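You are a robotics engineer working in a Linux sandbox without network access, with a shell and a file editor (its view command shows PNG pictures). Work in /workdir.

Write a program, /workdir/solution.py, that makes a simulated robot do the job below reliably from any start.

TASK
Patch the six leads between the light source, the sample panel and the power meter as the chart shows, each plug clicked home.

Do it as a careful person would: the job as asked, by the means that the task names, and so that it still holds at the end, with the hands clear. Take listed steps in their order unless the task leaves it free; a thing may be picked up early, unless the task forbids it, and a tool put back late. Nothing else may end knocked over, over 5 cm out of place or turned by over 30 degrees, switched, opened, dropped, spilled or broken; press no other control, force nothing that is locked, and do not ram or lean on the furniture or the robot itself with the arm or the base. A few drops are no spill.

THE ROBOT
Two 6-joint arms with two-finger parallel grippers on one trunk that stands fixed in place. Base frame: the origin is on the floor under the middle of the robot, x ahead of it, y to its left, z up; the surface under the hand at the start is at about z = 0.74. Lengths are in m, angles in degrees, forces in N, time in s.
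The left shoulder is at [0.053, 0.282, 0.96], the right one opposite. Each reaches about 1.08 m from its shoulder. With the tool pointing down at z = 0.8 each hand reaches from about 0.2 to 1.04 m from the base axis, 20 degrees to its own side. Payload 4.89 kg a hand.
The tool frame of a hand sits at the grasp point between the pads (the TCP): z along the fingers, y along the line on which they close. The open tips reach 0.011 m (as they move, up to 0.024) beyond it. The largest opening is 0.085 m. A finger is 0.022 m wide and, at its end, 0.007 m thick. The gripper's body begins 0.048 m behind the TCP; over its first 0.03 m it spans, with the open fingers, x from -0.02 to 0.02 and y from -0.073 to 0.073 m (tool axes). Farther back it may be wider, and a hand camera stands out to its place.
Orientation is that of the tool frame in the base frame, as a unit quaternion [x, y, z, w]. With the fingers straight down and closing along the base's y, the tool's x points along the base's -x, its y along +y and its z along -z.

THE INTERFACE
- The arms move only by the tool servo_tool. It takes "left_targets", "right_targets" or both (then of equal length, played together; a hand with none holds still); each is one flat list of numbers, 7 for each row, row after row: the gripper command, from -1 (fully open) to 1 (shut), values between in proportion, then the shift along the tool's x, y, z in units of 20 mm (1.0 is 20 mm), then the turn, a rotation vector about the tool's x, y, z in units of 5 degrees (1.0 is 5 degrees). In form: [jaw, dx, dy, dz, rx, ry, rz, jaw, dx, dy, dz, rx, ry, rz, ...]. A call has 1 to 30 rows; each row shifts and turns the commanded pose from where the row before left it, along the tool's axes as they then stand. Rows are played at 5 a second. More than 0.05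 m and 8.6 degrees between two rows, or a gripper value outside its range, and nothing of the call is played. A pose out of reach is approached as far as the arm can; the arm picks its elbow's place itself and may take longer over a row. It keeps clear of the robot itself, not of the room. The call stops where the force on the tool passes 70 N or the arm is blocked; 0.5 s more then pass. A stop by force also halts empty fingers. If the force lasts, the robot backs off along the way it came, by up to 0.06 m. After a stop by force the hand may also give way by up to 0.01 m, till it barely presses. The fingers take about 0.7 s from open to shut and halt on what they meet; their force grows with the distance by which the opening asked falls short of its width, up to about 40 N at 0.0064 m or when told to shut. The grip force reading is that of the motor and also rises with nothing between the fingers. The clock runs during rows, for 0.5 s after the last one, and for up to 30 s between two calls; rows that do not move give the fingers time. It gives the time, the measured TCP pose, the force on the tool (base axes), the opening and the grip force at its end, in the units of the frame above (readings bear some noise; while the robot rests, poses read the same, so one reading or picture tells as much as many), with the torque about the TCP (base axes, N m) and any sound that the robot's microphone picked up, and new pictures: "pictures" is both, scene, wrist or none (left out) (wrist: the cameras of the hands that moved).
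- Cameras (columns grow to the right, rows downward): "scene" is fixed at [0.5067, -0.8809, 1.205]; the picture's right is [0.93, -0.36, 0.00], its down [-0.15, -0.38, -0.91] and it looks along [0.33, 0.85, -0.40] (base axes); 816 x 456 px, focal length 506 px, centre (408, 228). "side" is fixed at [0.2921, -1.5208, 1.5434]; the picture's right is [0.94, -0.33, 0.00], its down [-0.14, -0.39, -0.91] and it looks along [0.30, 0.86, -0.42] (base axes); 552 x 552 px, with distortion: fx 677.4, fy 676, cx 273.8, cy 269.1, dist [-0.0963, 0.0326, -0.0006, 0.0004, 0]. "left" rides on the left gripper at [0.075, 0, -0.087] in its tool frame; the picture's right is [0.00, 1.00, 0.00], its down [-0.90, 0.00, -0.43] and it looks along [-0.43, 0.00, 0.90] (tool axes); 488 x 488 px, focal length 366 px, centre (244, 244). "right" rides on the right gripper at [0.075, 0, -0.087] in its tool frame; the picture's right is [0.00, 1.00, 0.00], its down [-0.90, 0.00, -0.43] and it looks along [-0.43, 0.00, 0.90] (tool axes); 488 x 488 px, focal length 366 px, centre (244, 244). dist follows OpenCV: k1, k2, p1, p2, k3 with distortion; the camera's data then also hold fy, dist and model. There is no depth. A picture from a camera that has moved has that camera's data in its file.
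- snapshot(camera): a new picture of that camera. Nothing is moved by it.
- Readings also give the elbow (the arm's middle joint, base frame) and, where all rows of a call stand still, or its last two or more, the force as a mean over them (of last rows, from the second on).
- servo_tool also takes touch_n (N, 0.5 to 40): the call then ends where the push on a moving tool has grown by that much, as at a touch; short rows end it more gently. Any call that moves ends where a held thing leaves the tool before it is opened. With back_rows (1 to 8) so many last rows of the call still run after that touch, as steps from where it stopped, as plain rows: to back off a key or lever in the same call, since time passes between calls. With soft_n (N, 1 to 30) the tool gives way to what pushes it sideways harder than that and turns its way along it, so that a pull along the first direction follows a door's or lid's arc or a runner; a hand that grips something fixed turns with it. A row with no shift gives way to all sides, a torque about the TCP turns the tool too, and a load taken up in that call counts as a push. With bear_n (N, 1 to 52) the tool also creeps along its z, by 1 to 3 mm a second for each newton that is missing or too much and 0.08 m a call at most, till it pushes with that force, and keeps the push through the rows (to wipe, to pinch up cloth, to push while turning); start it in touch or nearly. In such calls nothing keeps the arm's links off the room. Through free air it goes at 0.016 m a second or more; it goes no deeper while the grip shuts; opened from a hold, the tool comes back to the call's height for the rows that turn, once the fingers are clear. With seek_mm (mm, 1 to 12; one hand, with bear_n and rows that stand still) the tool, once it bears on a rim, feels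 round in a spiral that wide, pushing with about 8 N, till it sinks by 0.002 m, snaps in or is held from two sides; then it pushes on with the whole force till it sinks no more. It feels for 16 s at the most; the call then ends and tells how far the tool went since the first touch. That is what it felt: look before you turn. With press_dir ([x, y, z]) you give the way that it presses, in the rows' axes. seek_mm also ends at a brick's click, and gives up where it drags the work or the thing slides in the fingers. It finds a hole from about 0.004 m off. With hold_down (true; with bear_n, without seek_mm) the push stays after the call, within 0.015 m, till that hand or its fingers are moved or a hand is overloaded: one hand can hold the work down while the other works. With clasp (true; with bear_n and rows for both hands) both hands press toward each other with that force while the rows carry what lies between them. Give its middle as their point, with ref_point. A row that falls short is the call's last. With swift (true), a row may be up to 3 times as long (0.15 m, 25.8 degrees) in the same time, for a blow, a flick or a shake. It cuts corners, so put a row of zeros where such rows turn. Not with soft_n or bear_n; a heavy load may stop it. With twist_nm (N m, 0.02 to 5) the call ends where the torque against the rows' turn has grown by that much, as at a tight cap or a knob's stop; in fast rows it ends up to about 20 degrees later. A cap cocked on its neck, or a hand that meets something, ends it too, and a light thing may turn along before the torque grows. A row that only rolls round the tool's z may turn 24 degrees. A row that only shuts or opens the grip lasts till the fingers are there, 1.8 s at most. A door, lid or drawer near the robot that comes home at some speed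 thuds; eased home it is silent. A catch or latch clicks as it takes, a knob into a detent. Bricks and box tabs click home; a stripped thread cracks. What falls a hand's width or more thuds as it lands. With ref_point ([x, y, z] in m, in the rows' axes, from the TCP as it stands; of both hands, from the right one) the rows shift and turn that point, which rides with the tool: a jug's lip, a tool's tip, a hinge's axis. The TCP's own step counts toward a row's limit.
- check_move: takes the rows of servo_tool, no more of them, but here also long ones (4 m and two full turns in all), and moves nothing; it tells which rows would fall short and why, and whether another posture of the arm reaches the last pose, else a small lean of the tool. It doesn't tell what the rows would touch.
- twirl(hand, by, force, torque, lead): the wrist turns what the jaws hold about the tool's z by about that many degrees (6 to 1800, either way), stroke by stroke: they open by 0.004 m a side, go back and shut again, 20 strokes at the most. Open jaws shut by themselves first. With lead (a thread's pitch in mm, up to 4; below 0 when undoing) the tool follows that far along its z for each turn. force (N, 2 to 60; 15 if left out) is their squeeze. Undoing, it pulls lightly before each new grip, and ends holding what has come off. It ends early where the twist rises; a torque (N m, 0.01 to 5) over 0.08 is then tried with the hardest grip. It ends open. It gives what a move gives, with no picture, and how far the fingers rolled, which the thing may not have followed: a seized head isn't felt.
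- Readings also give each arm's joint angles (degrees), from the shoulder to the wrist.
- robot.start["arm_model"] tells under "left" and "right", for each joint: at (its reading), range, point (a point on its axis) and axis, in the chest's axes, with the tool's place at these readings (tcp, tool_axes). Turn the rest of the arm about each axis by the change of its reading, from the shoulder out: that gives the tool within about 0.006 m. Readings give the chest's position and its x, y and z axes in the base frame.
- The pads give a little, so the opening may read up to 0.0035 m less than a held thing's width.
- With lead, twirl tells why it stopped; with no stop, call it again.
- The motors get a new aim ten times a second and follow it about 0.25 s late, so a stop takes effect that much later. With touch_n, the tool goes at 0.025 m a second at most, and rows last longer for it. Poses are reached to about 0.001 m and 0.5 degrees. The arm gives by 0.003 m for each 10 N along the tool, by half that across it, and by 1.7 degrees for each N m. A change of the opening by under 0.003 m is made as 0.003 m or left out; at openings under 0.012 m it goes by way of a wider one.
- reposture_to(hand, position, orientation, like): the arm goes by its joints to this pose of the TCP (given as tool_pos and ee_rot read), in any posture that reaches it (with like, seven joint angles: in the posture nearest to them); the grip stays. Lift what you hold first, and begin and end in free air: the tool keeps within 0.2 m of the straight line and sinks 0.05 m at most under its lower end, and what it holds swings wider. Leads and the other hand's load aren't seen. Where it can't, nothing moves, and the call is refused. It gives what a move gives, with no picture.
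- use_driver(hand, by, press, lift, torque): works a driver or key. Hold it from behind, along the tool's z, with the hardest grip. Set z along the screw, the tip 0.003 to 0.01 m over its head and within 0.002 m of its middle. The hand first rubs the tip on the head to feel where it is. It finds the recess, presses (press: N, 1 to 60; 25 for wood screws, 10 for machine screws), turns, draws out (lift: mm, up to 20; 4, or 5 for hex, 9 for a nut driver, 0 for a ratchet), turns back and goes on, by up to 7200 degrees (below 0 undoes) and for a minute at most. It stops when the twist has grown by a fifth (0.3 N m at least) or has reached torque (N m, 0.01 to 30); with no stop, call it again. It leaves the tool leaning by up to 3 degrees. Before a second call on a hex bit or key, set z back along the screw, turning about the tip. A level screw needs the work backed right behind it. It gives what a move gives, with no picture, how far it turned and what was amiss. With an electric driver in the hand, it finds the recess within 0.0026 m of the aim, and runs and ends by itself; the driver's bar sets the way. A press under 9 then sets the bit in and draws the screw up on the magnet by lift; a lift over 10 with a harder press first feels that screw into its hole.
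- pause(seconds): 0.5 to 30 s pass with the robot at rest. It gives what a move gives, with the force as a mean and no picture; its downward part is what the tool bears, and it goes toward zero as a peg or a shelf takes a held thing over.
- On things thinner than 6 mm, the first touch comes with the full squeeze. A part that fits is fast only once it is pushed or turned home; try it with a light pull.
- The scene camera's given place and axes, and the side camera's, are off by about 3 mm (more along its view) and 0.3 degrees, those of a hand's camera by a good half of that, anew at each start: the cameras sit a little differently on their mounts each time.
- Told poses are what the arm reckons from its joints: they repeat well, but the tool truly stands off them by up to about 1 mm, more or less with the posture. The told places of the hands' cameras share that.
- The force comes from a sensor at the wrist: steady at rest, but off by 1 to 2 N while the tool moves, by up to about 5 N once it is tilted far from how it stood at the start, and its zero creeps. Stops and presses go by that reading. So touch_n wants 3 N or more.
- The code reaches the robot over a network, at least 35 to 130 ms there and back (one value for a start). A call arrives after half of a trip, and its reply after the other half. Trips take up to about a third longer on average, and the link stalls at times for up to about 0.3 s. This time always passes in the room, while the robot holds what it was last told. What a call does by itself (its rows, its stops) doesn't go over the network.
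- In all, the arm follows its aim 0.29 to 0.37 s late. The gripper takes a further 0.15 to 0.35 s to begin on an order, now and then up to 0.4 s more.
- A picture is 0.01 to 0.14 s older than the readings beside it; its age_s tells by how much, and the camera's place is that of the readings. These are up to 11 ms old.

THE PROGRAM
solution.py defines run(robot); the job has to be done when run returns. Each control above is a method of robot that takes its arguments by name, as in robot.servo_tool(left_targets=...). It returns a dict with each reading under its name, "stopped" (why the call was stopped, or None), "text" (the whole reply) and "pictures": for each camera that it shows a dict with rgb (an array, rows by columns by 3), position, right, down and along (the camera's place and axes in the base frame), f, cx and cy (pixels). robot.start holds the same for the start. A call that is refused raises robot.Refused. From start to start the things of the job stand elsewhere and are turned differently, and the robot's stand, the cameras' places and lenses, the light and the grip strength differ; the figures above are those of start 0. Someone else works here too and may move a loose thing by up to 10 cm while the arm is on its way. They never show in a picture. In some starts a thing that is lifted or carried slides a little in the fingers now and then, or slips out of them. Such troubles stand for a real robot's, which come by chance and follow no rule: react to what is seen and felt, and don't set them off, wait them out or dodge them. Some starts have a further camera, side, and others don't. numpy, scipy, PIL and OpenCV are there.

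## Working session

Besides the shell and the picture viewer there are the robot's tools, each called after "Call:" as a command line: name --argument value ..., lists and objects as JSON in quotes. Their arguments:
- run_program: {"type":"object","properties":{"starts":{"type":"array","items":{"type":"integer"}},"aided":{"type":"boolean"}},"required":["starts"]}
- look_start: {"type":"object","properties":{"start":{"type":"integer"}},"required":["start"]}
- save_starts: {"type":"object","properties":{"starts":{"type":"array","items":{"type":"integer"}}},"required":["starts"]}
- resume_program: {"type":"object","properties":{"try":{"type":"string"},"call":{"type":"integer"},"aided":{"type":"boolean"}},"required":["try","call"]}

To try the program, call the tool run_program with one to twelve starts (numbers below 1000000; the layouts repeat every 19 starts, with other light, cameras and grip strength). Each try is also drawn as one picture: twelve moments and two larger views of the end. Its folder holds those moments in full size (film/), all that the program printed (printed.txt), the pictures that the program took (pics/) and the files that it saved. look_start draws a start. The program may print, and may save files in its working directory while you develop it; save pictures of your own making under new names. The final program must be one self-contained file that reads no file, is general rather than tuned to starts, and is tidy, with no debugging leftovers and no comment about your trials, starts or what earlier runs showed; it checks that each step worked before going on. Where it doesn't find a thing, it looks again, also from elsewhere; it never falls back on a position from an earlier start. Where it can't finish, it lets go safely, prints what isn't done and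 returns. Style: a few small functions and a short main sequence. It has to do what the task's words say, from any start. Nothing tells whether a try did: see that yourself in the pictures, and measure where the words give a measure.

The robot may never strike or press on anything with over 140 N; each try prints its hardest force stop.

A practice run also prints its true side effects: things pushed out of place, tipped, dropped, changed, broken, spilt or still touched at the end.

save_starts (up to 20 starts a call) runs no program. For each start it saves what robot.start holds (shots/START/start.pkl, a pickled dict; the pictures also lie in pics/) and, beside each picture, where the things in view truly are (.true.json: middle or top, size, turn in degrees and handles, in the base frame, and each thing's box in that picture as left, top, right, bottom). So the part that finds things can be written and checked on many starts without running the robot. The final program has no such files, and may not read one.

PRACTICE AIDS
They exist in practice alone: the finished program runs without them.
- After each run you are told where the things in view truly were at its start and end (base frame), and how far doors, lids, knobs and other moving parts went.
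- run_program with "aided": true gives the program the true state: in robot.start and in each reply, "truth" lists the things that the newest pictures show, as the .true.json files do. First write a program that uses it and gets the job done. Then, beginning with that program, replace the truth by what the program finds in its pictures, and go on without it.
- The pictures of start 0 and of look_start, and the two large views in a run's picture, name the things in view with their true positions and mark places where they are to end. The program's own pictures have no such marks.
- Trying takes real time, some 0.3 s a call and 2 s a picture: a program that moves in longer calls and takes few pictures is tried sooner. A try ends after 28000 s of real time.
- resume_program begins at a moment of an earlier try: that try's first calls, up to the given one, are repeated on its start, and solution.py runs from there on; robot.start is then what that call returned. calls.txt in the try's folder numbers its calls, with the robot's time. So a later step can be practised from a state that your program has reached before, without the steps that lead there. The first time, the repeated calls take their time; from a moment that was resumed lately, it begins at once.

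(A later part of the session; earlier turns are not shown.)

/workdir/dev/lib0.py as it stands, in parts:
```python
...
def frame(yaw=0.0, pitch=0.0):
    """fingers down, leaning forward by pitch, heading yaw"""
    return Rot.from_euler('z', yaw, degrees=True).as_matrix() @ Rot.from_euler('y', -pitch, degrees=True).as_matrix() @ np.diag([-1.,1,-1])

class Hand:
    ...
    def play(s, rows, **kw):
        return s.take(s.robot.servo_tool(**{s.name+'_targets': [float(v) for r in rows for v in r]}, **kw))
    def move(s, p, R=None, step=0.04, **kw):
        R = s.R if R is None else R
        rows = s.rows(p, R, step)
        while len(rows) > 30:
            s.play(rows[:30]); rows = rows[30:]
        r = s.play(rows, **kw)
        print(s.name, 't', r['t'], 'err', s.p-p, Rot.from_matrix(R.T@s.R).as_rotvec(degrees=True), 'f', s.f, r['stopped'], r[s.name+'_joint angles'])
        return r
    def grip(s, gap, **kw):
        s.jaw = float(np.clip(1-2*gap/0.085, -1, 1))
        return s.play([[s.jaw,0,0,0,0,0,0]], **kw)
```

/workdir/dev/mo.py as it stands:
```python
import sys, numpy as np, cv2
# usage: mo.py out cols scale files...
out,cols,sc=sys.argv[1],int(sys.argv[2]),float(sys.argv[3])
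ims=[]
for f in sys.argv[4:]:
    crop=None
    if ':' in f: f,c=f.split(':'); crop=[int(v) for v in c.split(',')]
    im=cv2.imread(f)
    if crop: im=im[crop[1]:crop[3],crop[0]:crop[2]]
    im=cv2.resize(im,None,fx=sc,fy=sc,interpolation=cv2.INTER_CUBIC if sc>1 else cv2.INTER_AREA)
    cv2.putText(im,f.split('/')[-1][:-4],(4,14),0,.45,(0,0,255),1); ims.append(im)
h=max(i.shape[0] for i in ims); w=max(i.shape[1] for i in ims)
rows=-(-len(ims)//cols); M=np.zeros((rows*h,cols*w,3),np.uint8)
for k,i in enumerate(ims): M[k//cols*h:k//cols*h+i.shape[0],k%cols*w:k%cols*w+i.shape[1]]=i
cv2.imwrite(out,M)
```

View /workdir/dev/a.png

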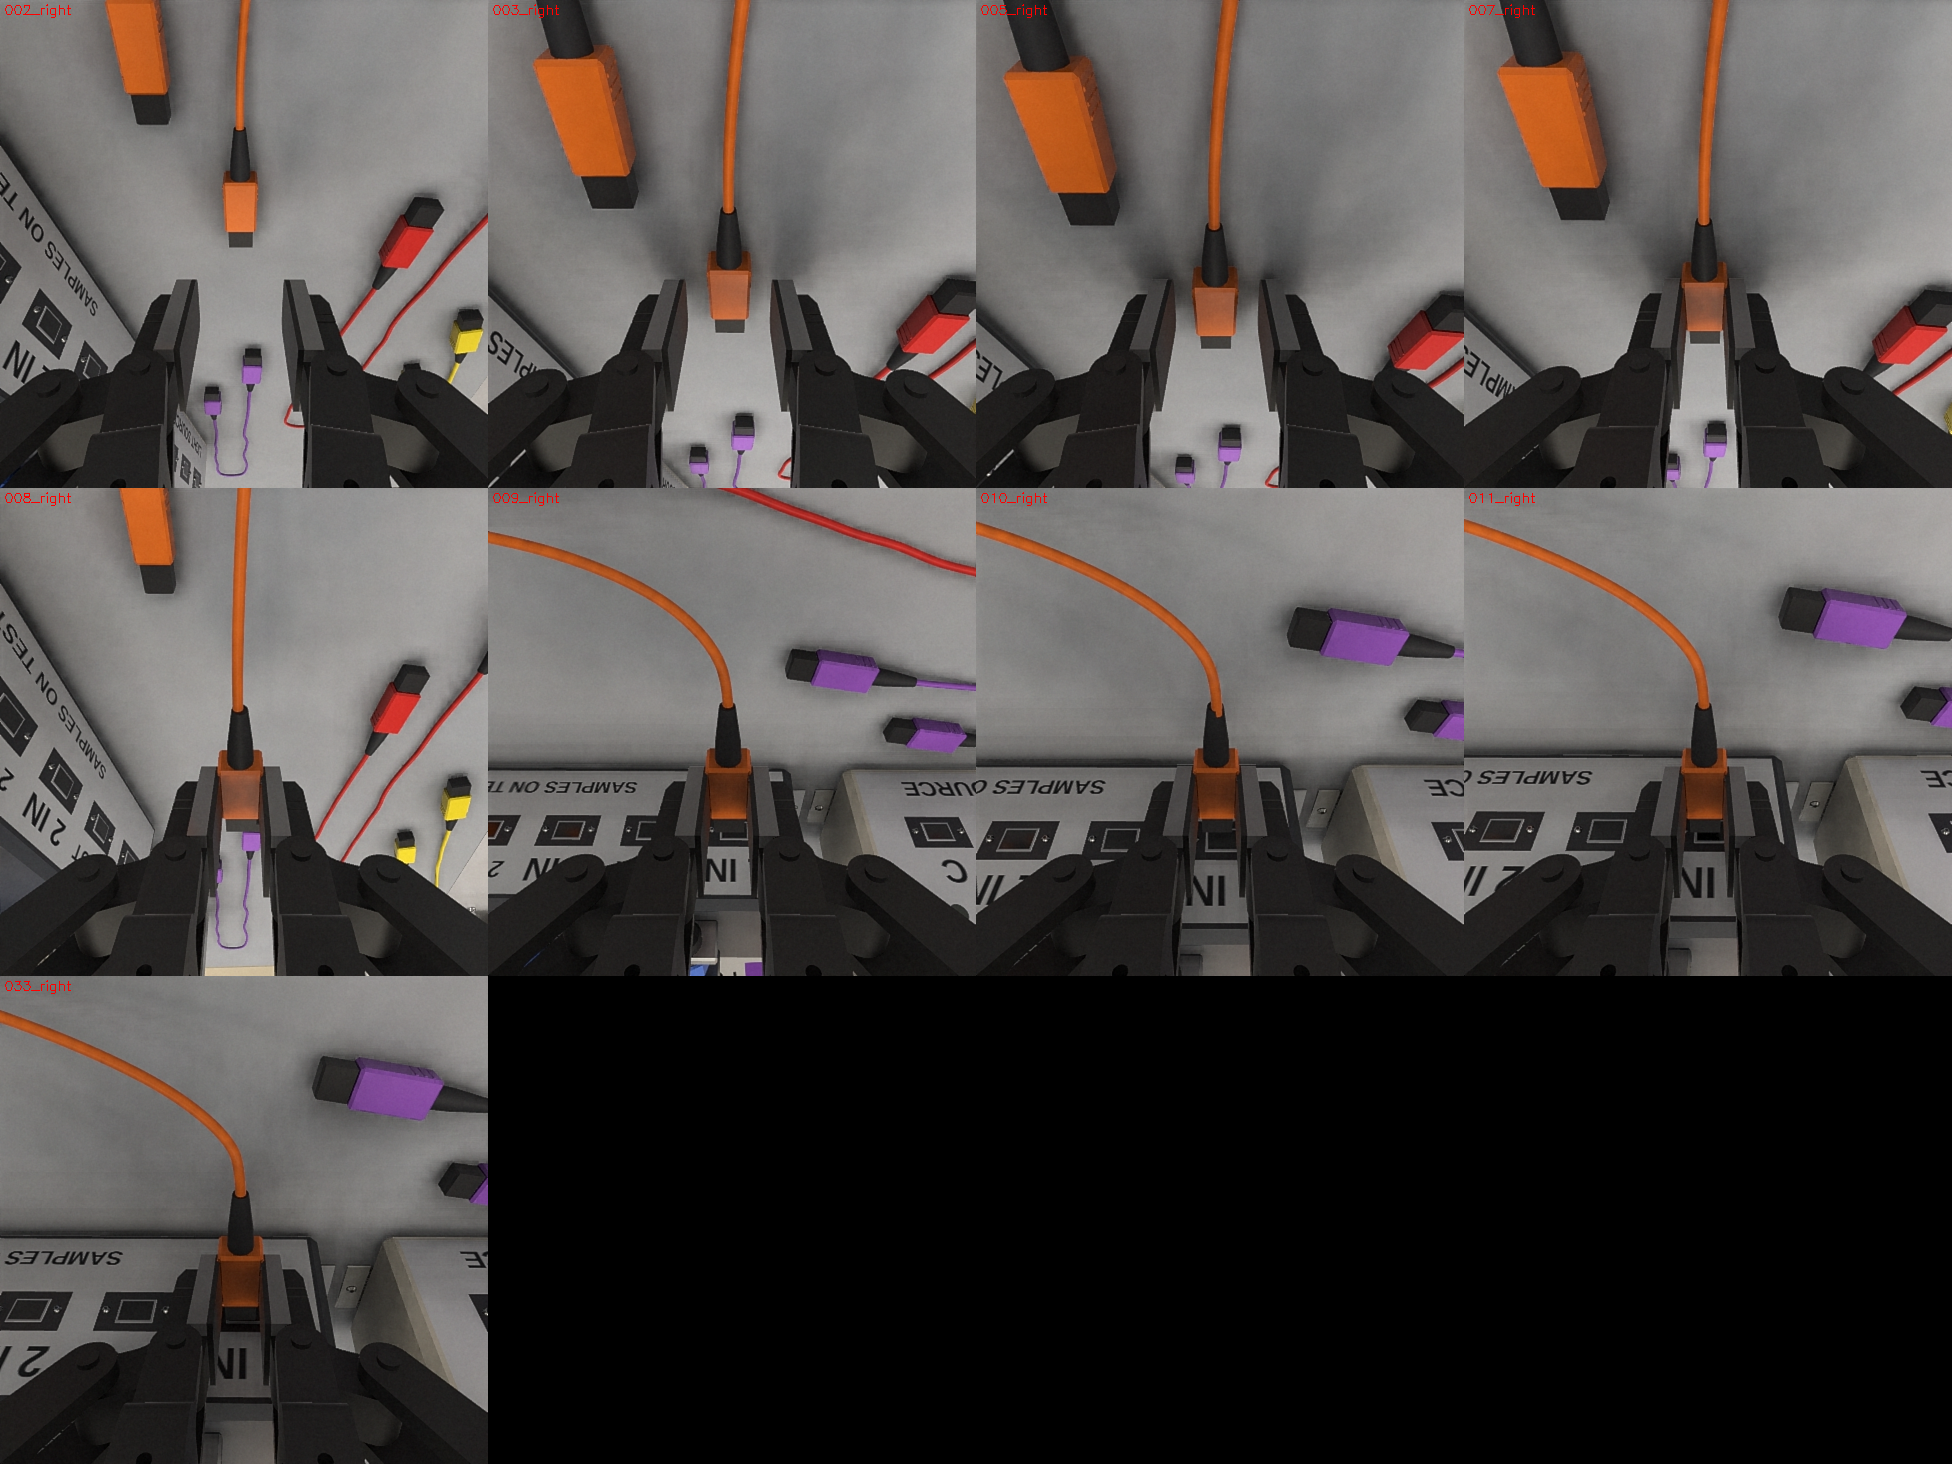

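```bash
cd /workdir; cat >> dev/lib0.py <<'E'

def brief(r,tag=''):
    print(tag,' | '.join(l.replace('right_','') for l in r['text'].split('\n') if not l.startswith(('left','chest','right_joint','right_elbow','right joints','right_ee','right_finger_f'))))
E
cat dev/lib0.py > solution.py; cat >> solution.py <<'E'

def run(robot):
    R = Hand(robot,'right'); R.jaw=1
    for k in range(10):
        d=R.R.T@np.array([0.001,0,0])/0.02
        r=R.play([[1,*d,0,0,0]]); brief(r)
        if R.f[0]<-54: break
    r=R.play([[1,0,0,0,0,0,0]],pictures='both'); brief(r)
E
```

```text
(no output)
```

Call:
resume_program --try "003_start0" --call 29 --aided true

```text
start 0: the program ran to its end; ended at 41 s after 11 calls; force stops 0; side effects: wl orange a is still touched; picture: runs/004_start0/film.png
truly, at the start (base frame, m): yellow test lead middle [0.669, 0.237, 0.742]; yellow test plug middle [0.682, 0.036, 0.745], turned -172.0 degrees; yellow test plug middle [0.705, 0.105, 0.745], turned -172.0 degrees; orange test lead middle [0.804, -0.302, 0.743]; orange test plug middle [0.814, -0.108, 0.745], turned -8.0 degrees; orange test plug middle [0.837, -0.177, 0.745], turned -8.0 degrees; purple test lead middle [0.878, 0.256, 0.742]; purple test plug middle [0.831, 0.064, 0.745], turned 170.0 degrees; purple test plug middle [0.874, 0.123, 0.745], turned 170.0 degrees; green test lead middle [0.789, -0.448, 0.742]; green test plug middle [0.751, -0.252, 0.745], turned 7.0 degrees; green test plug middle [0.791, -0.313, 0.745], turned 7.0 degrees; red test lead middle [0.76, 0.072, 0.742]; red test plug middle [0.69, -0.115, 0.745], turned 164.0 degrees; red test plug middle [0.739, -0.061, 0.745], turned 164.0 degrees; blue test lead middle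 [0.672, -0.422, 0.742]
truly, at the end (base frame, m): yellow test lead middle [0.669, 0.237, 0.742]; yellow test plug middle [0.682, 0.036, 0.745], turned -172.0 degrees; yellow test plug middle [0.705, 0.105, 0.745], turned -172.0 degrees; orange test lead middle [0.807, -0.194, 0.753]; orange test plug middle [0.881, 0.009, 0.788], turned -90.0 degrees; orange test plug middle [0.839, -0.175, 0.745], turned 6.0 degrees; purple test lead middle [0.878, 0.256, 0.742]; purple test plug middle [0.831, 0.064, 0.745], turned 170.0 degrees; purple test plug middle [0.874, 0.123, 0.745], turned 170.0 degrees; green test lead middle [0.789, -0.448, 0.742]; green test plug middle [0.75, -0.252, 0.745], turned 6.0 degrees; green test plug middle [0.79, -0.313, 0.745], turned 7.0 degrees; red test lead middle [0.76, 0.072, 0.742]; red test plug middle [0.69, -0.115, 0.745], turned 164.0 degrees; red test plug middle [0.739, -0.061, 0.745], turned 164.0 degrees; blue test lead middle [0.672, -0.422, 0.742]
 t: 32.5 | tool_pos: [0.8729, 0.0081, 0.8092] | ft_force: [-31.5, -3.3, 2.9] | wrist_torque: [-0.14, 0.58, -0.29] | finger_gap: 0.0145
 t: 33.4 | tool_pos: [0.873, 0.0081, 0.8092] | ft_force: [-36.6, -3.4, 4.3] | wrist_torque: [-0.21, 0.48, -0.35] | finger_gap: 0.0145
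 t: 34.2 | tool_pos: [0.874, 0.0082, 0.8088] | ft_force: [-37.6, -4.9, 4.5] | wrist_torque: [-0.18, 0.58, -0.37] | finger_gap: 0.0145
 t: 35.1 | tool_pos: [0.8748, 0.0083, 0.8089] | ft_force: [-39.3, -5.5, 4.5] | wrist_torque: [-0.15, 0.48, -0.36] | finger_gap: 0.0145
 t: 36.0 | tool_pos: [0.876, 0.0083, 0.8091] | ft_force: [-39.5, -4.8, 3.6] | wrist_torque: [-0.14, 0.55, -0.36] | finger_gap: 0.0145
 t: 36.8 | tool_pos: [0.8761, 0.0083, 0.8091] | ft_force: [-39.0, -4.6, 3.5] | wrist_torque: [-0.16, 0.6, -0.36] | finger_gap: 0.0145
 t: 37.7 | tool_pos: [0.8846, 0.0092, 0.8095] | ft_force: [-17.6, 1.4, 1.4] | wrist_torque: [0.11, 0.1, 0.0] | finger_gap: 0.0145
 t: 38.6 | tool_pos: [0.8846, 0.0092, 0.8095] | ft_force: [-20.7, 1.8, 2.5] | wrist_torque: [0.11, 0.14, 0.0] | finger_gap: 0.0145
 t: 39.4 | tool_pos: [0.8847, 0.0092, 0.8095] | ft_force: [-22.6, -0.6, 2.7] | wrist_torque: [0.1, 0.2, -0.02] | finger_gap: 0.0145
 t: 40.3 | tool_pos: [0.8849, 0.0092, 0.8096] | ft_force: [-25.8, -0.6, 2.8] | wrist_torque: [0.11, 0.23, -0.04] | finger_gap: 0.0145
 t: 41.2 | tool_pos: [0.885, 0.0093, 0.8096] | ft_force: [-25.7, -0.7, 2.6] | mean force: [-25.59, -0.58, 2.72] | wrist_torque: [0.15, 0.22, -0.02] | finger_gap: 0.0145
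```

```bash
cd /workdir; ls runs/004_start0/pics; cat runs/004_start0/calls.txt | tail -3; python3 dev/mo.py dev/a.png 3 4 runs/003_start0/pics/011_right.png:170,230,320,380 runs/003_start0/pics/033_right.png:170,230,320,380 $(ls runs/004_start0/pics/*_right.png | tail -1):170,230,320,380
cat dev/lib0.py > solution.py; cat >> solution.py <<'E'

def run(robot):
    R = Hand(robot,'right'); R.jaw=1
    for k in range(12):
        d=R.R.T@np.array([0.001,0,0])/0.02
        r=R.play([[1,*d,0,0,0]]); brief(r)
        if R.f[0]<-54: break
    r=R.play([[1,0,0,0,0,0,0]],pictures='both'); brief(r)
E
```

```text
035_right.json
035_right.png
035_scene.json
035_scene.png
047_right.json
047_right.png
047_scene.json
047_scene.png
38 39.4 s servo_tool
39 40.3 s servo_tool
40 41.2 s servo_tool
```

View /workdir/dev/a.png

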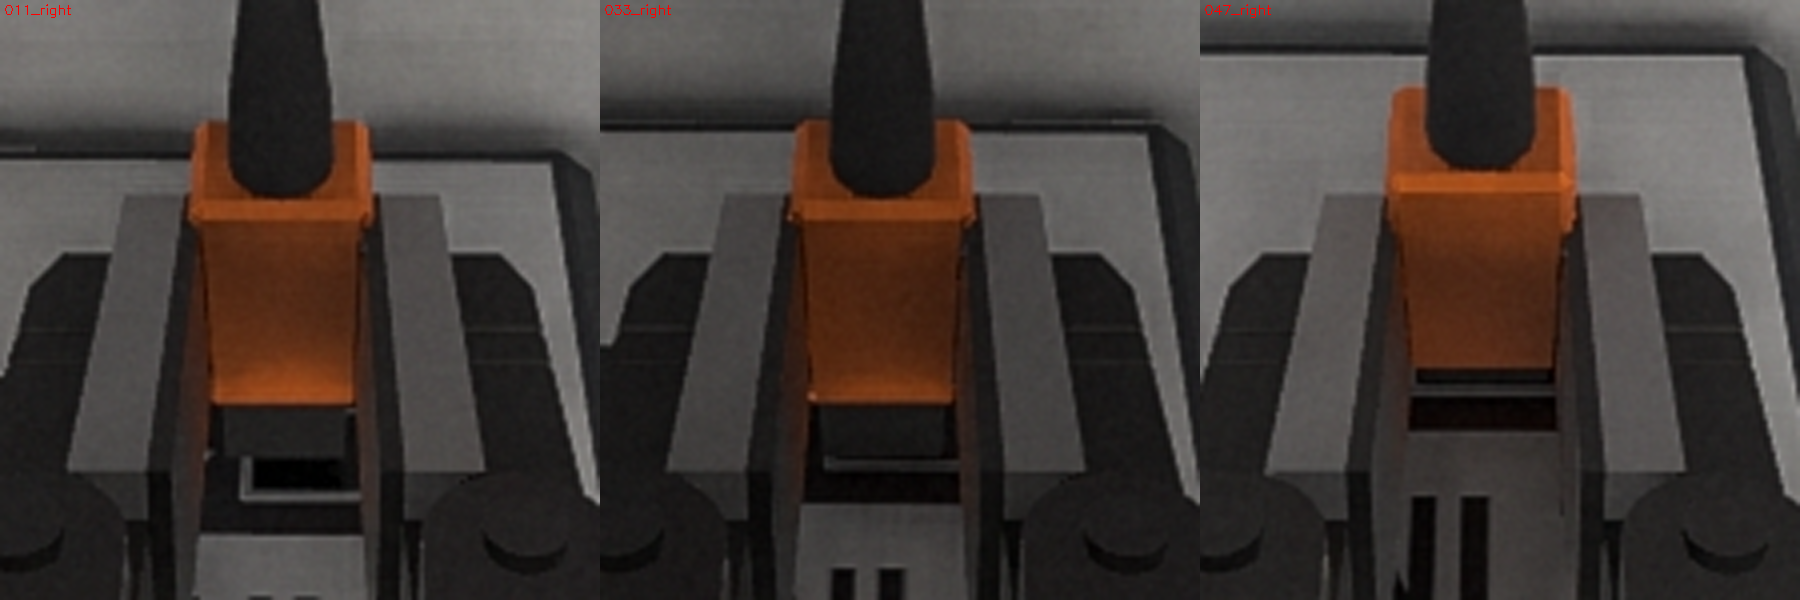

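Call:
resume_program --try "004_start0" --call 40 --aided true

```text
start 0: the program ran to its end; ended at 51 s after 11 calls; force stops 0; side effects: wl orange a is still touched; picture: runs/005_start0/film.png
truly, at the start (base frame, m): yellow test lead middle [0.669, 0.237, 0.742]; yellow test plug middle [0.682, 0.036, 0.745], turned -172.0 degrees; yellow test plug middle [0.705, 0.105, 0.745], turned -172.0 degrees; orange test lead middle [0.804, -0.302, 0.743]; orange test plug middle [0.814, -0.108, 0.745], turned -8.0 degrees; orange test plug middle [0.837, -0.177, 0.745], turned -8.0 degrees; purple test lead middle [0.878, 0.256, 0.742]; purple test plug middle [0.831, 0.064, 0.745], turned 170.0 degrees; purple test plug middle [0.874, 0.123, 0.745], turned 170.0 degrees; green test lead middle [0.789, -0.448, 0.742]; green test plug middle [0.751, -0.252, 0.745], turned 7.0 degrees; green test plug middle [0.791, -0.313, 0.745], turned 7.0 degrees; red test lead middle [0.76, 0.072, 0.742]; red test plug middle [0.69, -0.115, 0.745], turned 164.0 degrees; red test plug middle [0.739, -0.061, 0.745], turned 164.0 degrees; blue test lead middle [0.672, -0.422, 0.742]
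truly, at the end (base frame, m): yellow test lead middle [0.669, 0.237, 0.742]; yellow test plug middle [0.682, 0.036, 0.745], turned -172.0 degrees; yellow test plug middle [0.705, 0.105, 0.745], turned -172.0 degrees; orange test lead middle [0.807, -0.193, 0.753]; orange test plug middle [0.882, 0.01, 0.788], turned -90.0 degrees; orange test plug middle [0.839, -0.175, 0.745], turned 6.0 degrees; purple test lead middle [0.878, 0.256, 0.742]; purple test plug middle [0.831, 0.064, 0.745], turned 170.0 degrees; purple test plug middle [0.874, 0.123, 0.745], turned 170.0 degrees; green test lead middle [0.789, -0.448, 0.742]; green test plug middle [0.75, -0.252, 0.745], turned 6.0 degrees; green test plug middle [0.79, -0.313, 0.745], turned 7.0 degrees; red test lead middle [0.76, 0.072, 0.742]; red test plug middle [0.69, -0.115, 0.745], turned 164.0 degrees; red test plug middle [0.739, -0.061, 0.745], turned 164.0 degrees; blue test lead middle [0.672, -0.422, 0.742]
 t: 42.1 | tool_pos: [0.8849, 0.0091, 0.8097] | ft_force: [-28.8, -0.6, 2.4] | wrist_torque: [0.15, 0.29, -0.02] | finger_gap: 0.0145
 t: 42.9 | tool_pos: [0.8862, 0.0093, 0.8092] | ft_force: [-30.1, -1.0, 2.9] | wrist_torque: [-0.01, 0.28, -0.08] | finger_gap: 0.0145
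 t: 43.8 | tool_pos: [0.8863, 0.0094, 0.8092] | ft_force: [-29.2, -1.4, 2.7] | wrist_torque: [0.04, 0.32, -0.07] | finger_gap: 0.0145
 t: 44.7 | tool_pos: [0.8863, 0.0094, 0.8093] | ft_force: [-32.9, -2.2, 3.5] | wrist_torque: [0.0, 0.33, -0.08] | finger_gap: 0.0145
 t: 45.5 | tool_pos: [0.8864, 0.0094, 0.8093] | ft_force: [-35.2, -2.0, 4.1] | wrist_torque: [-0.01, 0.38, -0.09] | finger_gap: 0.0145
 t: 46.4 | tool_pos: [0.8867, 0.0094, 0.8093] | ft_force: [-37.5, -1.4, 3.5] | wrist_torque: [-0.06, 0.33, -0.09] | finger_gap: 0.0145
 t: 47.3 | tool_pos: [0.8868, 0.0095, 0.8093] | ft_force: [-44.0, -4.4, 4.2] | wrist_torque: [-0.06, 0.36, -0.14] | finger_gap: 0.0145
 t: 48.1 | tool_pos: [0.8868, 0.0095, 0.8093] | ft_force: [-46.9, -4.1, 4.6] | wrist_torque: [-0.08, 0.35, -0.16] | finger_gap: 0.0145
 t: 49.0 | tool_pos: [0.8868, 0.0095, 0.8093] | ft_force: [-47.4, -4.2, 4.9] | wrist_torque: [-0.09, 0.35, -0.17] | finger_gap: 0.0145
 t: 49.9 | tool_pos: [0.8869, 0.0095, 0.8094] | ft_force: [-54.4, -6.4, 3.9] | wrist_torque: [-0.09, 0.34, -0.2] | finger_gap: 0.0145
 t: 50.8 | tool_pos: [0.887, 0.0096, 0.8094] | ft_force: [-53.5, -5.7, 4.4] | mean force: [-53.87, -5.97, 4.41] | wrist_torque: [-0.14, 0.42, -0.22] | finger_gap: 0.0145
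```

```bash
cd /workdir; cat dev/lib0.py > solution.py; cat >> solution.py <<'E'

def run(robot):
    R = Hand(robot,'right'); R.jaw=1
    def sh(v,**kw):
        r=R.play([[R.jaw,*(R.R.T@np.array(v)/0.02),0,0,0]],**kw); brief(r,str(v)); return r
    sh([-0.016,0,0])
    brief(R.grip(0.022,pictures='wrist'))
    sh([-0.011,0,0])
    brief(R.grip(0,pictures='wrist'))
    for k in range(16):
        r=sh([0.001,0,0])
        if R.f[0]<-33: break
    print(r['text'],r.keys())
    r=R.play([[1,0,0,0,0,0,0]],pictures='both'); brief(r)
    for k in range(8):
        r=sh([-0.002,0,0])
        if R.f[0]>8: break
    r=R.play([[1,0,0,0,0,0,0]],pictures='both'); brief(r)
E
```

```text
(no output)
```

Call:
resume_program --try "005_start0" --call 51 --aided true

```text
start 0: the program ran to its end; ended at 77 s after 29 calls; force stops 0; side effects: wl orange a is still touched; picture: runs/006_start0/film.png
truly, at the start (base frame, m): yellow test lead middle [0.669, 0.237, 0.742]; yellow test plug middle [0.682, 0.036, 0.745], turned -172.0 degrees; yellow test plug middle [0.705, 0.105, 0.745], turned -172.0 degrees; orange test lead middle [0.804, -0.302, 0.743]; orange test plug middle [0.814, -0.108, 0.745], turned -8.0 degrees; orange test plug middle [0.837, -0.177, 0.745], turned -8.0 degrees; purple test lead middle [0.878, 0.256, 0.742]; purple test plug middle [0.831, 0.064, 0.745], turned 170.0 degrees; purple test plug middle [0.874, 0.123, 0.745], turned 170.0 degrees; green test lead middle [0.789, -0.448, 0.742]; green test plug middle [0.751, -0.252, 0.745], turned 7.0 degrees; green test plug middle [0.791, -0.313, 0.745], turned 7.0 degrees; red test lead middle [0.76, 0.072, 0.742]; red test plug middle [0.69, -0.115, 0.745], turned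 164.0 degrees; red test plug middle [0.739, -0.061, 0.745], turned 164.0 degrees; blue test lead middle [0.672, -0.422, 0.742]
truly, at the end (base frame, m): yellow test lead middle [0.669, 0.237, 0.742]; yellow test plug middle [0.682, 0.036, 0.745], turned -172.0 degrees; yellow test plug middle [0.705, 0.105, 0.745], turned -172.0 degrees; orange test lead middle [0.808, -0.193, 0.75]; orange test plug middle [0.885, 0.009, 0.785], turned -90.0 degrees; orange test plug middle [0.839, -0.175, 0.745], turned 6.0 degrees; purple test lead middle [0.878, 0.256, 0.742]; purple test plug middle [0.831, 0.064, 0.745], turned 170.0 degrees; purple test plug middle [0.874, 0.123, 0.745], turned 170.0 degrees; green test lead middle [0.789, -0.448, 0.742]; green test plug middle [0.75, -0.252, 0.745], turned 6.0 degrees; green test plug middle [0.79, -0.312, 0.745], turned 7.0 degrees; red test lead middle [0.76, 0.072, 0.742]; red test plug middle [0.69, -0.115, 0.745], turned 164.0 degrees; red test plug middle [0.739, -0.061, 0.745], turned 164.0 degrees; blue test lead middle [0.672, -0.422, 0.742]
1]
left_ft_force: [-0.2, -0.7, 0.1]
left_wrist_torque: [0.1, -0.02, -0.01]
left_finger_gap: 0.0851
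left_finger_force: 0.1
left_joint angles: [-19.4, -1.2, 0.0, 104.9, 103.8, 90.0, -19.4]
left_elbow: [0.0541, 0.4098, 1.3851]
right_tool_pos: [0.8804, 0.0092, 0.8091]
right_ee_rot: [0.0, 0.987, -0.003, 0.16]
right_ft_force: [-32.6, -0.8, 3.2]
right_wrist_torque: [-0.13, 0.41, -0.1]
right_finger_gap: 0.0145
right_finger_force: 39.8
right_joint angles: [21.1, 64.9, 0.0, 44.7, 126.7, 96.7, 20.1]
right_elbow: [0.4171, -0.2751, 1.14]
right joints allow a turn about the tool's z of: [150.0, -190.0]
chest position: [-0.0005, 0.0001, 0.9601]
chest axes: [[1.0, 0.0, 0.0008], [0.0, 1.0, 0.0], [-0.0008, 0.0, 1.0]] dict_keys(['stopped', 'text', 't', 'left_tool_pos', 'left_ee_rot', 'left_ft_force', 'left_wrist_torque', 'left_finger_gap', 'left_finger_force', 'left_joint angles', 'left_elbow', 'right_tool_pos', 'right_ee_rot', 'right_ft_force', 'right_wrist_torque', 'right_finger_gap', 'right_finger_force', 'right_joint angles', 'right_elbow', "right joints allow a turn about the tool's z of", 'chest position', 'chest axes', 'truth', 'pictures'])
 t: 70.4 | tool_pos: [0.8804, 0.0092, 0.809] | ft_force: [-32.4, -1.3, 2.4] | mean force: [-32.56, -1.27, 2.49] | wrist_torque: [-0.07, 0.39, -0.08] | finger_gap: 0.0145
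[-0.002, 0, 0] t: 71.3 | tool_pos: [0.8804, 0.0092, 0.809] | ft_force: [-26.7, 0.7, 2.1] | wrist_torque: [-0.09, 0.43, -0.08] | finger_gap: 0.0145
[-0.002, 0, 0] t: 72.2 | tool_pos: [0.8803, 0.0091, 0.8089] | ft_force: [-19.2, 2.5, 1.3] | wrist_torque: [0.0, 0.38, -0.04] | finger_gap: 0.0145
[-0.002, 0, 0] t: 73.1 | tool_pos: [0.8801, 0.0091, 0.8087] | ft_force: [-14.1, 1.9, 0.7] | wrist_torque: [0.03, 0.19, 0.0] | finger_gap: 0.0145
[-0.002, 0, 0] t: 73.9 | tool_pos: [0.8801, 0.0092, 0.8083] | ft_force: [-6.8, 3.9, 0.1] | wrist_torque: [0.03, 0.08, 0.02] | finger_gap: 0.0145
[-0.002, 0, 0] t: 74.8 | tool_pos: [0.8799, 0.0091, 0.8081] | ft_force: [0.2, 5.6, 0.1] | wrist_torque: [0.08, -0.06, 0.08] | finger_gap: 0.0145
[-0.002, 0, 0] t: 75.7 | tool_pos: [0.8798, 0.0091, 0.808] | ft_force: [2.8, 5.5, 0.2] | wrist_torque: [0.08, -0.14, 0.09] | finger_gap: 0.0145
[-0.002, 0, 0] t: 76.5 | tool_pos: [0.8796, 0.009, 0.8079] | ft_force: [10.2, 7.7, 0.1] | wrist_torque: [0.05, -0.32, 0.15] | finger_gap: 0.0145
 t: 77.4 | tool_pos: [0.8796, 0.009, 0.8078] | ft_force: [10.0, 7.5, -0.1] | mean force: [10.54, 7.59, 0.07] | wrist_torque: [0.06, -0.35, 0.16] | finger_gap: 0.0145
```

```bash
cd /workdir; head -21 runs/006_start0/printed.txt | cut -c1-260; grep -i -n "click\|sound" runs/00*/printed.txt; python3 dev/mo.py dev/a.png 4 3 $(for f in $(ls runs/006_start0/pics/*_right.png | tail -4); do echo $f:170,210,320,380; done)
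```

```text
[-0.016, 0, 0] t: 51.6 | tool_pos: [0.8863, 0.0092, 0.8089] | ft_force: [-1.4, 5.8, -1.4] | wrist_torque: [-0.05, -0.06, -0.09] | finger_gap: 0.0145
 t: 53.3 | tool_pos: [0.8863, 0.0093, 0.8089] | ft_force: [-0.9, 0.1, 0.6] | mean force: [-1.13, 0.43, 0.35] | wrist_torque: [0.01, -0.08, 0.0] | finger_gap: 0.0223
[-0.011, 0, 0] t: 54.2 | tool_pos: [0.8753, 0.0069, 0.8094] | ft_force: [-1.4, 0.2, -0.2] | wrist_torque: [-0.01, -0.19, -0.01] | finger_gap: 0.0223
 t: 55.7 | tool_pos: [0.875, 0.0086, 0.8095] | ft_force: [-0.8, 3.5, 0.3] | mean force: [-0.93, 2.6, 0.23] | wrist_torque: [0.1, -0.17, 0.13] | finger_gap: 0.0145
[0.001, 0, 0] t: 56.5 | tool_pos: [0.875, 0.0087, 0.8095] | ft_force: [-5.0, 2.9, 0.5] | wrist_torque: [0.03, -0.09, 0.08] | finger_gap: 0.0145
[0.001, 0, 0] t: 57.4 | tool_pos: [0.8751, 0.0087, 0.8096] | ft_force: [-7.6, 2.7, 0.3] | wrist_torque: [0.07, -0.07, 0.1] | finger_gap: 0.0145
[0.001, 0, 0] t: 58.3 | tool_pos: [0.8752, 0.0088, 0.8097] | ft_force: [-11.3, 1.3, 1.8] | wrist_torque: [0.03, 0.01, 0.08] | finger_gap: 0.0145
[0.001, 0, 0] t: 59.1 | tool_pos: [0.8752, 0.0088, 0.8097] | ft_force: [-11.0, 1.5, 1.1] | wrist_torque: [0.0, 0.01, 0.06] | finger_gap: 0.0145
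[0.001, 0, 0] t: 60.0 | tool_pos: [0.8753, 0.0088, 0.8098] | ft_force: [-13.9, 1.8, 1.9] | wrist_torque: [-0.06, 0.06, 0.04] | finger_gap: 0.0145
[0.001, 0, 0] t: 60.9 | tool_pos: [0.8754, 0.0088, 0.8099] | ft_force: [-17.0, 1.6, 1.8] | wrist_torque: [-0.02, 0.12, 0.06] | finger_gap: 0.0145
[0.001, 0, 0] t: 61.8 | tool_pos: [0.8768, 0.0089, 0.8097] | ft_force: [-16.7, 0.2, 1.3] | wrist_torque: [0.02, 0.2, 0.06] | finger_gap: 0.0145
[0.001, 0, 0] t: 62.6 | tool_pos: [0.8786, 0.0089, 0.8097] | ft_force: [-13.0, 1.5, 1.1] | wrist_torque: [0.01, 0.09, 0.04] | finger_gap: 0.0145 | heard: snap
[0.001, 0, 0] t: 63.5 | tool_pos: [0.8787, 0.009, 0.8098] | ft_force: [-17.9, 1.4, 1.5] | wrist_torque: [-0.03, 0.04, 0.03] | finger_gap: 0.0145
[0.001, 0, 0] t: 64.4 | tool_pos: [0.8787, 0.009, 0.8098] | ft_force: [-17.5, 1.6, 1.6] | wrist_torque: [-0.04, 0.11, 0.0] | finger_gap: 0.0145
[0.001, 0, 0] t: 65.2 | tool_pos: [0.8788, 0.0092, 0.8099] | ft_force: [-21.3, 0.3, 2.6] | wrist_torque: [-0.09, 0.15, -0.08] | finger_gap: 0.0145
[0.001, 0, 0] t: 66.1 | tool_pos: [0.8789, 0.0092, 0.8099] | ft_force: [-24.0, -0.4, 3.3] | wrist_torque: [0.0, 0.23, -0.06] | finger_gap: 0.0145
[0.001, 0, 0] t: 67.0 | tool_pos: [0.8791, 0.0092, 0.8099] | ft_force: [-27.1, -0.4, 3.5] | wrist_torque: [0.02, 0.26, -0.06] | finger_gap: 0.0145
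[0.001, 0, 0] t: 67.8 | tool_pos: [0.8795, 0.009, 0.8097] | ft_force: [-29.2, 0.4, 3.2] | wrist_torque: [-0.03, 0.39, -0.07] | finger_gap: 0.0145
[0.001, 0, 0] t: 68.7 | tool_pos: [0.88, 0.0091, 0.8093] | ft_force: [-30.6, -2.1, 3.8] | wrist_torque: [-0.05, 0.38, -0.07] | finger_gap: 0.0145
[0.001, 0, 0] t: 69.6 | tool_pos: [0.8804, 0.0092, 0.8091] | ft_force: [-32.6, -0.8, 3.2] | wrist_torque: [-0.13, 0.41, -0.1] | finger_gap: 0.0145
t: 69.6
```

View /workdir/dev/a.png

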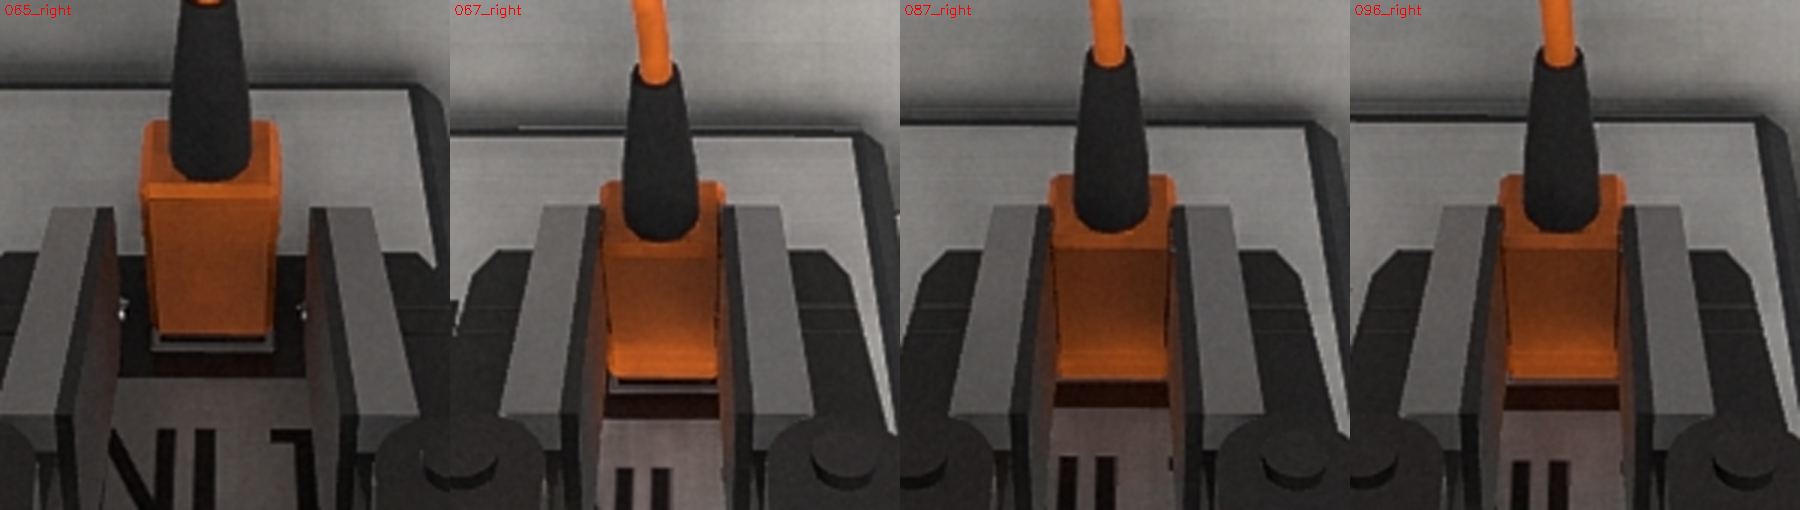

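```bash
cd /workdir; cat >> dev/lib0.py <<'E'
def briefl(r,tag=''):
    print(tag,' | '.join(l.replace('left_','') for l in r['text'].split('\n') if not l.startswith(('right','chest','left_joint','left_elbow','left joints','left_ee','left_finger_f'))))
E
cat dev/lib0.py > solution.py; cat >> solution.py <<'E'

def run(robot):
    R = Hand(robot,'right'); L = Hand(robot,'left')
    still=lambda H,**kw:H.play([[H.jaw,0,0,0,0,0,0]]*2,**kw)
    # profile of left gripper seen by right camera
    L.jaw=1-2*0.022/0.085
    L.move([0.72,0.1,0.93],frame(90,0))
    R.move([0.72,-0.12,1.0],frame(90,64.5)); still(R,pictures='wrist')
    L.move([0.72,0.1,0.93],frame(0,0)); still(R,pictures='wrist')
    print(robot.check_move(right_targets=[-1,0,0,25,0,0,0]))
    print(robot.check_move(right_targets=[-1,0,0,1,0,0,0]))
    R.move([0.6,-0.4,1.05],frame(0,0))
    # press drag
    F=frame(0,20); L.jaw=1-2*0.006/0.085
    corner=np.array([0.011,0,0.024])
    p=np.array([0.876,0.120,0.751])-F@corner
    L.move(p+[-0.02,0,0.06],F); L.move(p+[0,0,0.008],F); briefl(still(L,pictures='both'))
    briefl(L.move(p+[0,0,-0.006],F,touch_n=3)); briefl(still(L))
    briefl(L.play([[L.jaw,*(L.R.T@np.array([0,0,-0.001])/0.02),0,0,0]]))
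    for k in range(4):
        briefl(L.play([[L.jaw,*(L.R.T@np.array([-0.003,0,0])/0.02),0,0,0]]*3,pictures='wrist'))
    L.move(L.p+[0,0,0.06],F,pictures='both')
E
```

```text
(no output)
```

Call:
run_program --starts '[0]' --aided true

```text
start 0: the program ran to its end; ended at 29 s after 19 calls; force stops 0; side effects: none; picture: runs/007_start0/film.png
truly, at the start (base frame, m): yellow test lead middle [0.669, 0.237, 0.742]; yellow test plug middle [0.682, 0.036, 0.745], turned -172.0 degrees; yellow test plug middle [0.705, 0.105, 0.745], turned -172.0 degrees; orange test lead middle [0.804, -0.302, 0.743]; orange test plug middle [0.814, -0.108, 0.745], turned -8.0 degrees; orange test plug middle [0.837, -0.177, 0.745], turned -8.0 degrees; purple test lead middle [0.878, 0.256, 0.742]; purple test plug middle [0.831, 0.064, 0.745], turned 170.0 degrees; purple test plug middle [0.874, 0.123, 0.745], turned 170.0 degrees; green test lead middle [0.789, -0.448, 0.742]; green test plug middle [0.751, -0.252, 0.745], turned 7.0 degrees; green test plug middle [0.791, -0.313, 0.745], turned 7.0 degrees; red test lead middle [0.76, 0.072, 0.742]; red test plug middle [0.69, -0.115, 0.745], turned 164.0 degrees; red test plug middle [0.739, -0.061, 0.745], turned 164.0 degrees; blue test lead middle [0.672, -0.422, 0.742]
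truly, at the end (base frame, m): yellow test lead middle [0.669, 0.237, 0.742]; yellow test plug middle [0.682, 0.036, 0.745], turned -172.0 degrees; yellow test plug middle [0.705, 0.105, 0.745], turned -172.0 degrees; orange test lead middle [0.804, -0.302, 0.743]; orange test plug middle [0.814, -0.108, 0.745], turned -8.0 degrees; orange test plug middle [0.837, -0.177, 0.745], turned -8.0 degrees; purple test lead middle [0.869, 0.253, 0.742]; purple test plug middle [0.828, 0.064, 0.745], turned -179.0 degrees; purple test plug middle [0.841, 0.123, 0.745], turned 170.0 degrees; green test lead middle [0.789, -0.448, 0.742]; green test plug middle [0.751, -0.252, 0.745], turned 7.0 degrees; green test plug middle [0.791, -0.313, 0.745], turned 7.0 degrees; red test lead middle [0.76, 0.072, 0.742]; red test plug middle [0.69, -0.115, 0.745], turned 164.0 degrees; red test plug middle [0.739, -0.061, 0.745], turned 164.0 degrees; blue test lead middle [0.672, -0.422, 0.742]
.0, 'tilt': 90, 'foot_top_z': [0.74, 0.751]}, {'name': 'red test plug', 'centre': [0.739, -0.061, 0.745], 'size': [0.014, 0.011, 0.062], 'yaw': 164.0, 'tilt': 90, 'foot_top_z': [0.74, 0.751]}, {'name': 'blue test lead', 'centre': [0.672, -0.422, 0.742], 'corners': [[0.669, -0.552, 0.742], [0.681, -0.25, 0.745], [0.681, -0.25, 0.745], [0.646, -0.548, 0.742]], 'top_z': 0.745}], 'pictures': {}}
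right t 15.4 err [-0.0002  0.     -0.0002] [ 0.     -0.3438 -0.3438] f [-0.1  0.7 -0.5] None [-12.3, 5.5, 0.0, 98.1, 103.9, 89.9, -12.6]
left t 17.2 err [-0.0001  0.0006 -0.0003] [ 0.2258  0.3028 -0.0398] f [ 1.8 -0.6 -0.8] None [12.7, 51.0, 0.0, 68.9, 139.2, 94.0, 12.1]
left t 18.4 err [ 0.0001 -0.0002 -0.0001] [-0.2258 -0.1687  0.0398] f [ 1.8 -0.8 -0.4] None [12.6, 57.4, 0.0, 65.1, 142.2, 94.5, 11.8]
 t: 19.4 | tool_pos: [0.8781, 0.1201, 0.7854] | ft_force: [1.8, -0.8, -0.1] | mean force: [1.64, -0.6, -0.14] | wrist_torque: [0.13, 0.23, 0.02] | finger_gap: 0.0055
left t 20.8 err [ 0.0001 -0.0001  0.006 ] [-0.1129 -0.2816  0.0199] f [ 1.1 -0.5  0.5] stopped in row 1 (left hand): the force on the tool changed by as much as was asked; the commanded pose now lies on the row's line, as far along as the tool got [12.5, 57.9, 0.0, 65.3, 143.1, 94.4, 11.8]
 t: 20.8 | tool_pos: [0.8782, 0.1199, 0.7773] | ft_force: [1.1, -0.5, 0.5] | wrist_torque: [0.12, 0.18, 0.03] | finger_gap: 0.0055 | stopped in row 1 (left hand): the force on the tool changed by as much as was asked; the commanded pose now lies on the row's line, as far along as the tool got
 t: 21.9 | tool_pos: [0.8781, 0.12, 0.7773] | ft_force: [1.5, -0.6, -0.3] | mean force: [1.51, -0.71, -0.22] | wrist_torque: [0.12, 0.2, 0.03] | finger_gap: 0.0055
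 t: 22.7 | tool_pos: [0.8782, 0.1199, 0.7772] | ft_force: [1.3, -0.9, 1.6] | wrist_torque: [0.11, 0.15, 0.04] | finger_gap: 0.0055
 t: 24.0 | tool_pos: [0.8695, 0.1197, 0.7774] | ft_force: [3.0, 0.7, 2.7] | wrist_torque: [0.12, 0.3, 0.04] | finger_gap: 0.0053
 t: 25.3 | tool_pos: [0.8605, 0.1195, 0.7773] | ft_force: [3.4, -0.9, 2.8] | wrist_torque: [0.13, 0.16, 0.02] | finger_gap: 0.0055
 t: 26.6 | tool_pos: [0.852, 0.12, 0.7774] | ft_force: [3.1, -0.7, 2.5] | wrist_torque: [0.11, 0.2, 0.03] | finger_gap: 0.0053
 t: 27.8 | tool_pos: [0.8427, 0.1199, 0.7774] | ft_force: [3.6, -1.3, 3.1] | wrist_torque: [0.1, 0.21, 0.03] | finger_gap: 0.0053
left t 28.9 err [ 0.      0.0005 -0.0012] [ 0.2258  0.4157 -0.0398] f [ 2.1  0.  -0.8] None [13.0, 49.3, 0.0, 72.3, 140.8, 94.2, 12.3]
```

```bash
cd /workdir; D=$(ls -d runs/* | tail -1); cut -c1-420 $D/printed.txt | head -12; python3 dev/mo.py dev/a.png 4 1 $D/pics/0{0[1-9],[1-9]*}_{right,left}.png 2>/dev/null || python3 dev/mo.py dev/a.png 4 1 $(ls $D/pics/*_{right,left}.png | grep -v 000_)
```

```text
left t 3.1 err [-0.0005 -0.0001 -0.0007] [ 0.081 -0.081 -0.   ] f [0.  0.  0.2] None [15.4, 36.3, 0.0, 73.3, 109.6, 90.1, 105.4]
right t 6.5 err [0.0009 0.0006 0.0007] [ 0.137  -0.0945 -0.0864] f [-3.1  5.3 -6.2] None [-4.6, 30.9, 0.0, 90.5, 112.4, 25.7, -100.2]
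left t 10.7 err [0.     0.0002 0.0005] [0.     0.1146 0.1146] f [ 0.4 -0.8  0.4] None [15.3, 36.3, 0.0, 73.1, 109.3, 90.0, 15.3]
{'stopped': None, 'text': 'right hand would fall short: row 1 (row 1: the arm would meet the other arm; short by 0.14 m and 0.0 degrees; no clear posture reaches the last pose from here; it does with the tool turned by [0.0, -13.0, -27.0] degrees about the base axes)', 'right hand would fall short': 'row 1 (row 1: the arm would meet the other arm; short by 0.14 m and 0.0 degrees; no clear posture reaches the last pos
{'stopped': None, 'text': 'every row is in reach', 'every row is in reach': '', 'truth': [{'name': 'yellow test lead', 'centre': [0.669, 0.237, 0.742], 'corners': [[0.678, 0.065, 0.745], [0.678, 0.065, 0.745], [0.668, 0.369, 0.742], [0.644, 0.367, 0.742]], 'top_z': 0.745}, {'name': 'yellow test plug', 'centre': [0.682, 0.036, 0.745], 'size': [0.014, 0.011, 0.062], 'yaw': -172.0, 'tilt': 90, 'foot_top_z': [0.74, 0.751
right t 15.4 err [-0.0002  0.     -0.0002] [ 0.     -0.3438 -0.3438] f [-0.1  0.7 -0.5] None [-12.3, 5.5, 0.0, 98.1, 103.9, 89.9, -12.6]
left t 17.2 err [-0.0001  0.0006 -0.0003] [ 0.2258  0.3028 -0.0398] f [ 1.8 -0.6 -0.8] None [12.7, 51.0, 0.0, 68.9, 139.2, 94.0, 12.1]
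left t 18.4 err [ 0.0001 -0.0002 -0.0001] [-0.2258 -0.1687  0.0398] f [ 1.8 -0.8 -0.4] None [12.6, 57.4, 0.0, 65.1, 142.2, 94.5, 11.8]
 t: 19.4 | tool_pos: [0.8781, 0.1201, 0.7854] | ft_force: [1.8, -0.8, -0.1] | mean force: [1.64, -0.6, -0.14] | wrist_torque: [0.13, 0.23, 0.02] | finger_gap: 0.0055
left t 20.8 err [ 0.0001 -0.0001  0.006 ] [-0.1129 -0.2816  0.0199] f [ 1.1 -0.5  0.5] stopped in row 1 (left hand): the force on the tool changed by as much as was asked; the commanded pose now lies on the row's line, as far along as the tool got [12.5, 57.9, 0.0, 65.3, 143.1, 94.4, 11.8]
 t: 20.8 | tool_pos: [0.8782, 0.1199, 0.7773] | ft_force: [1.1, -0.5, 0.5] | wrist_torque: [0.12, 0.18, 0.03] | finger_gap: 0.0055 | stopped in row 1 (left hand): the force on the tool changed by as much as was asked; the commanded pose now lies on the row's line, as far along as the tool got
 t: 21.9 | tool_pos: [0.8781, 0.12, 0.7773] | ft_force: [1.5, -0.6, -0.3] | mean force: [1.51, -0.71, -0.22] | wrist_torque: [0.12, 0.2, 0.03] | finger_gap: 0.0055
```

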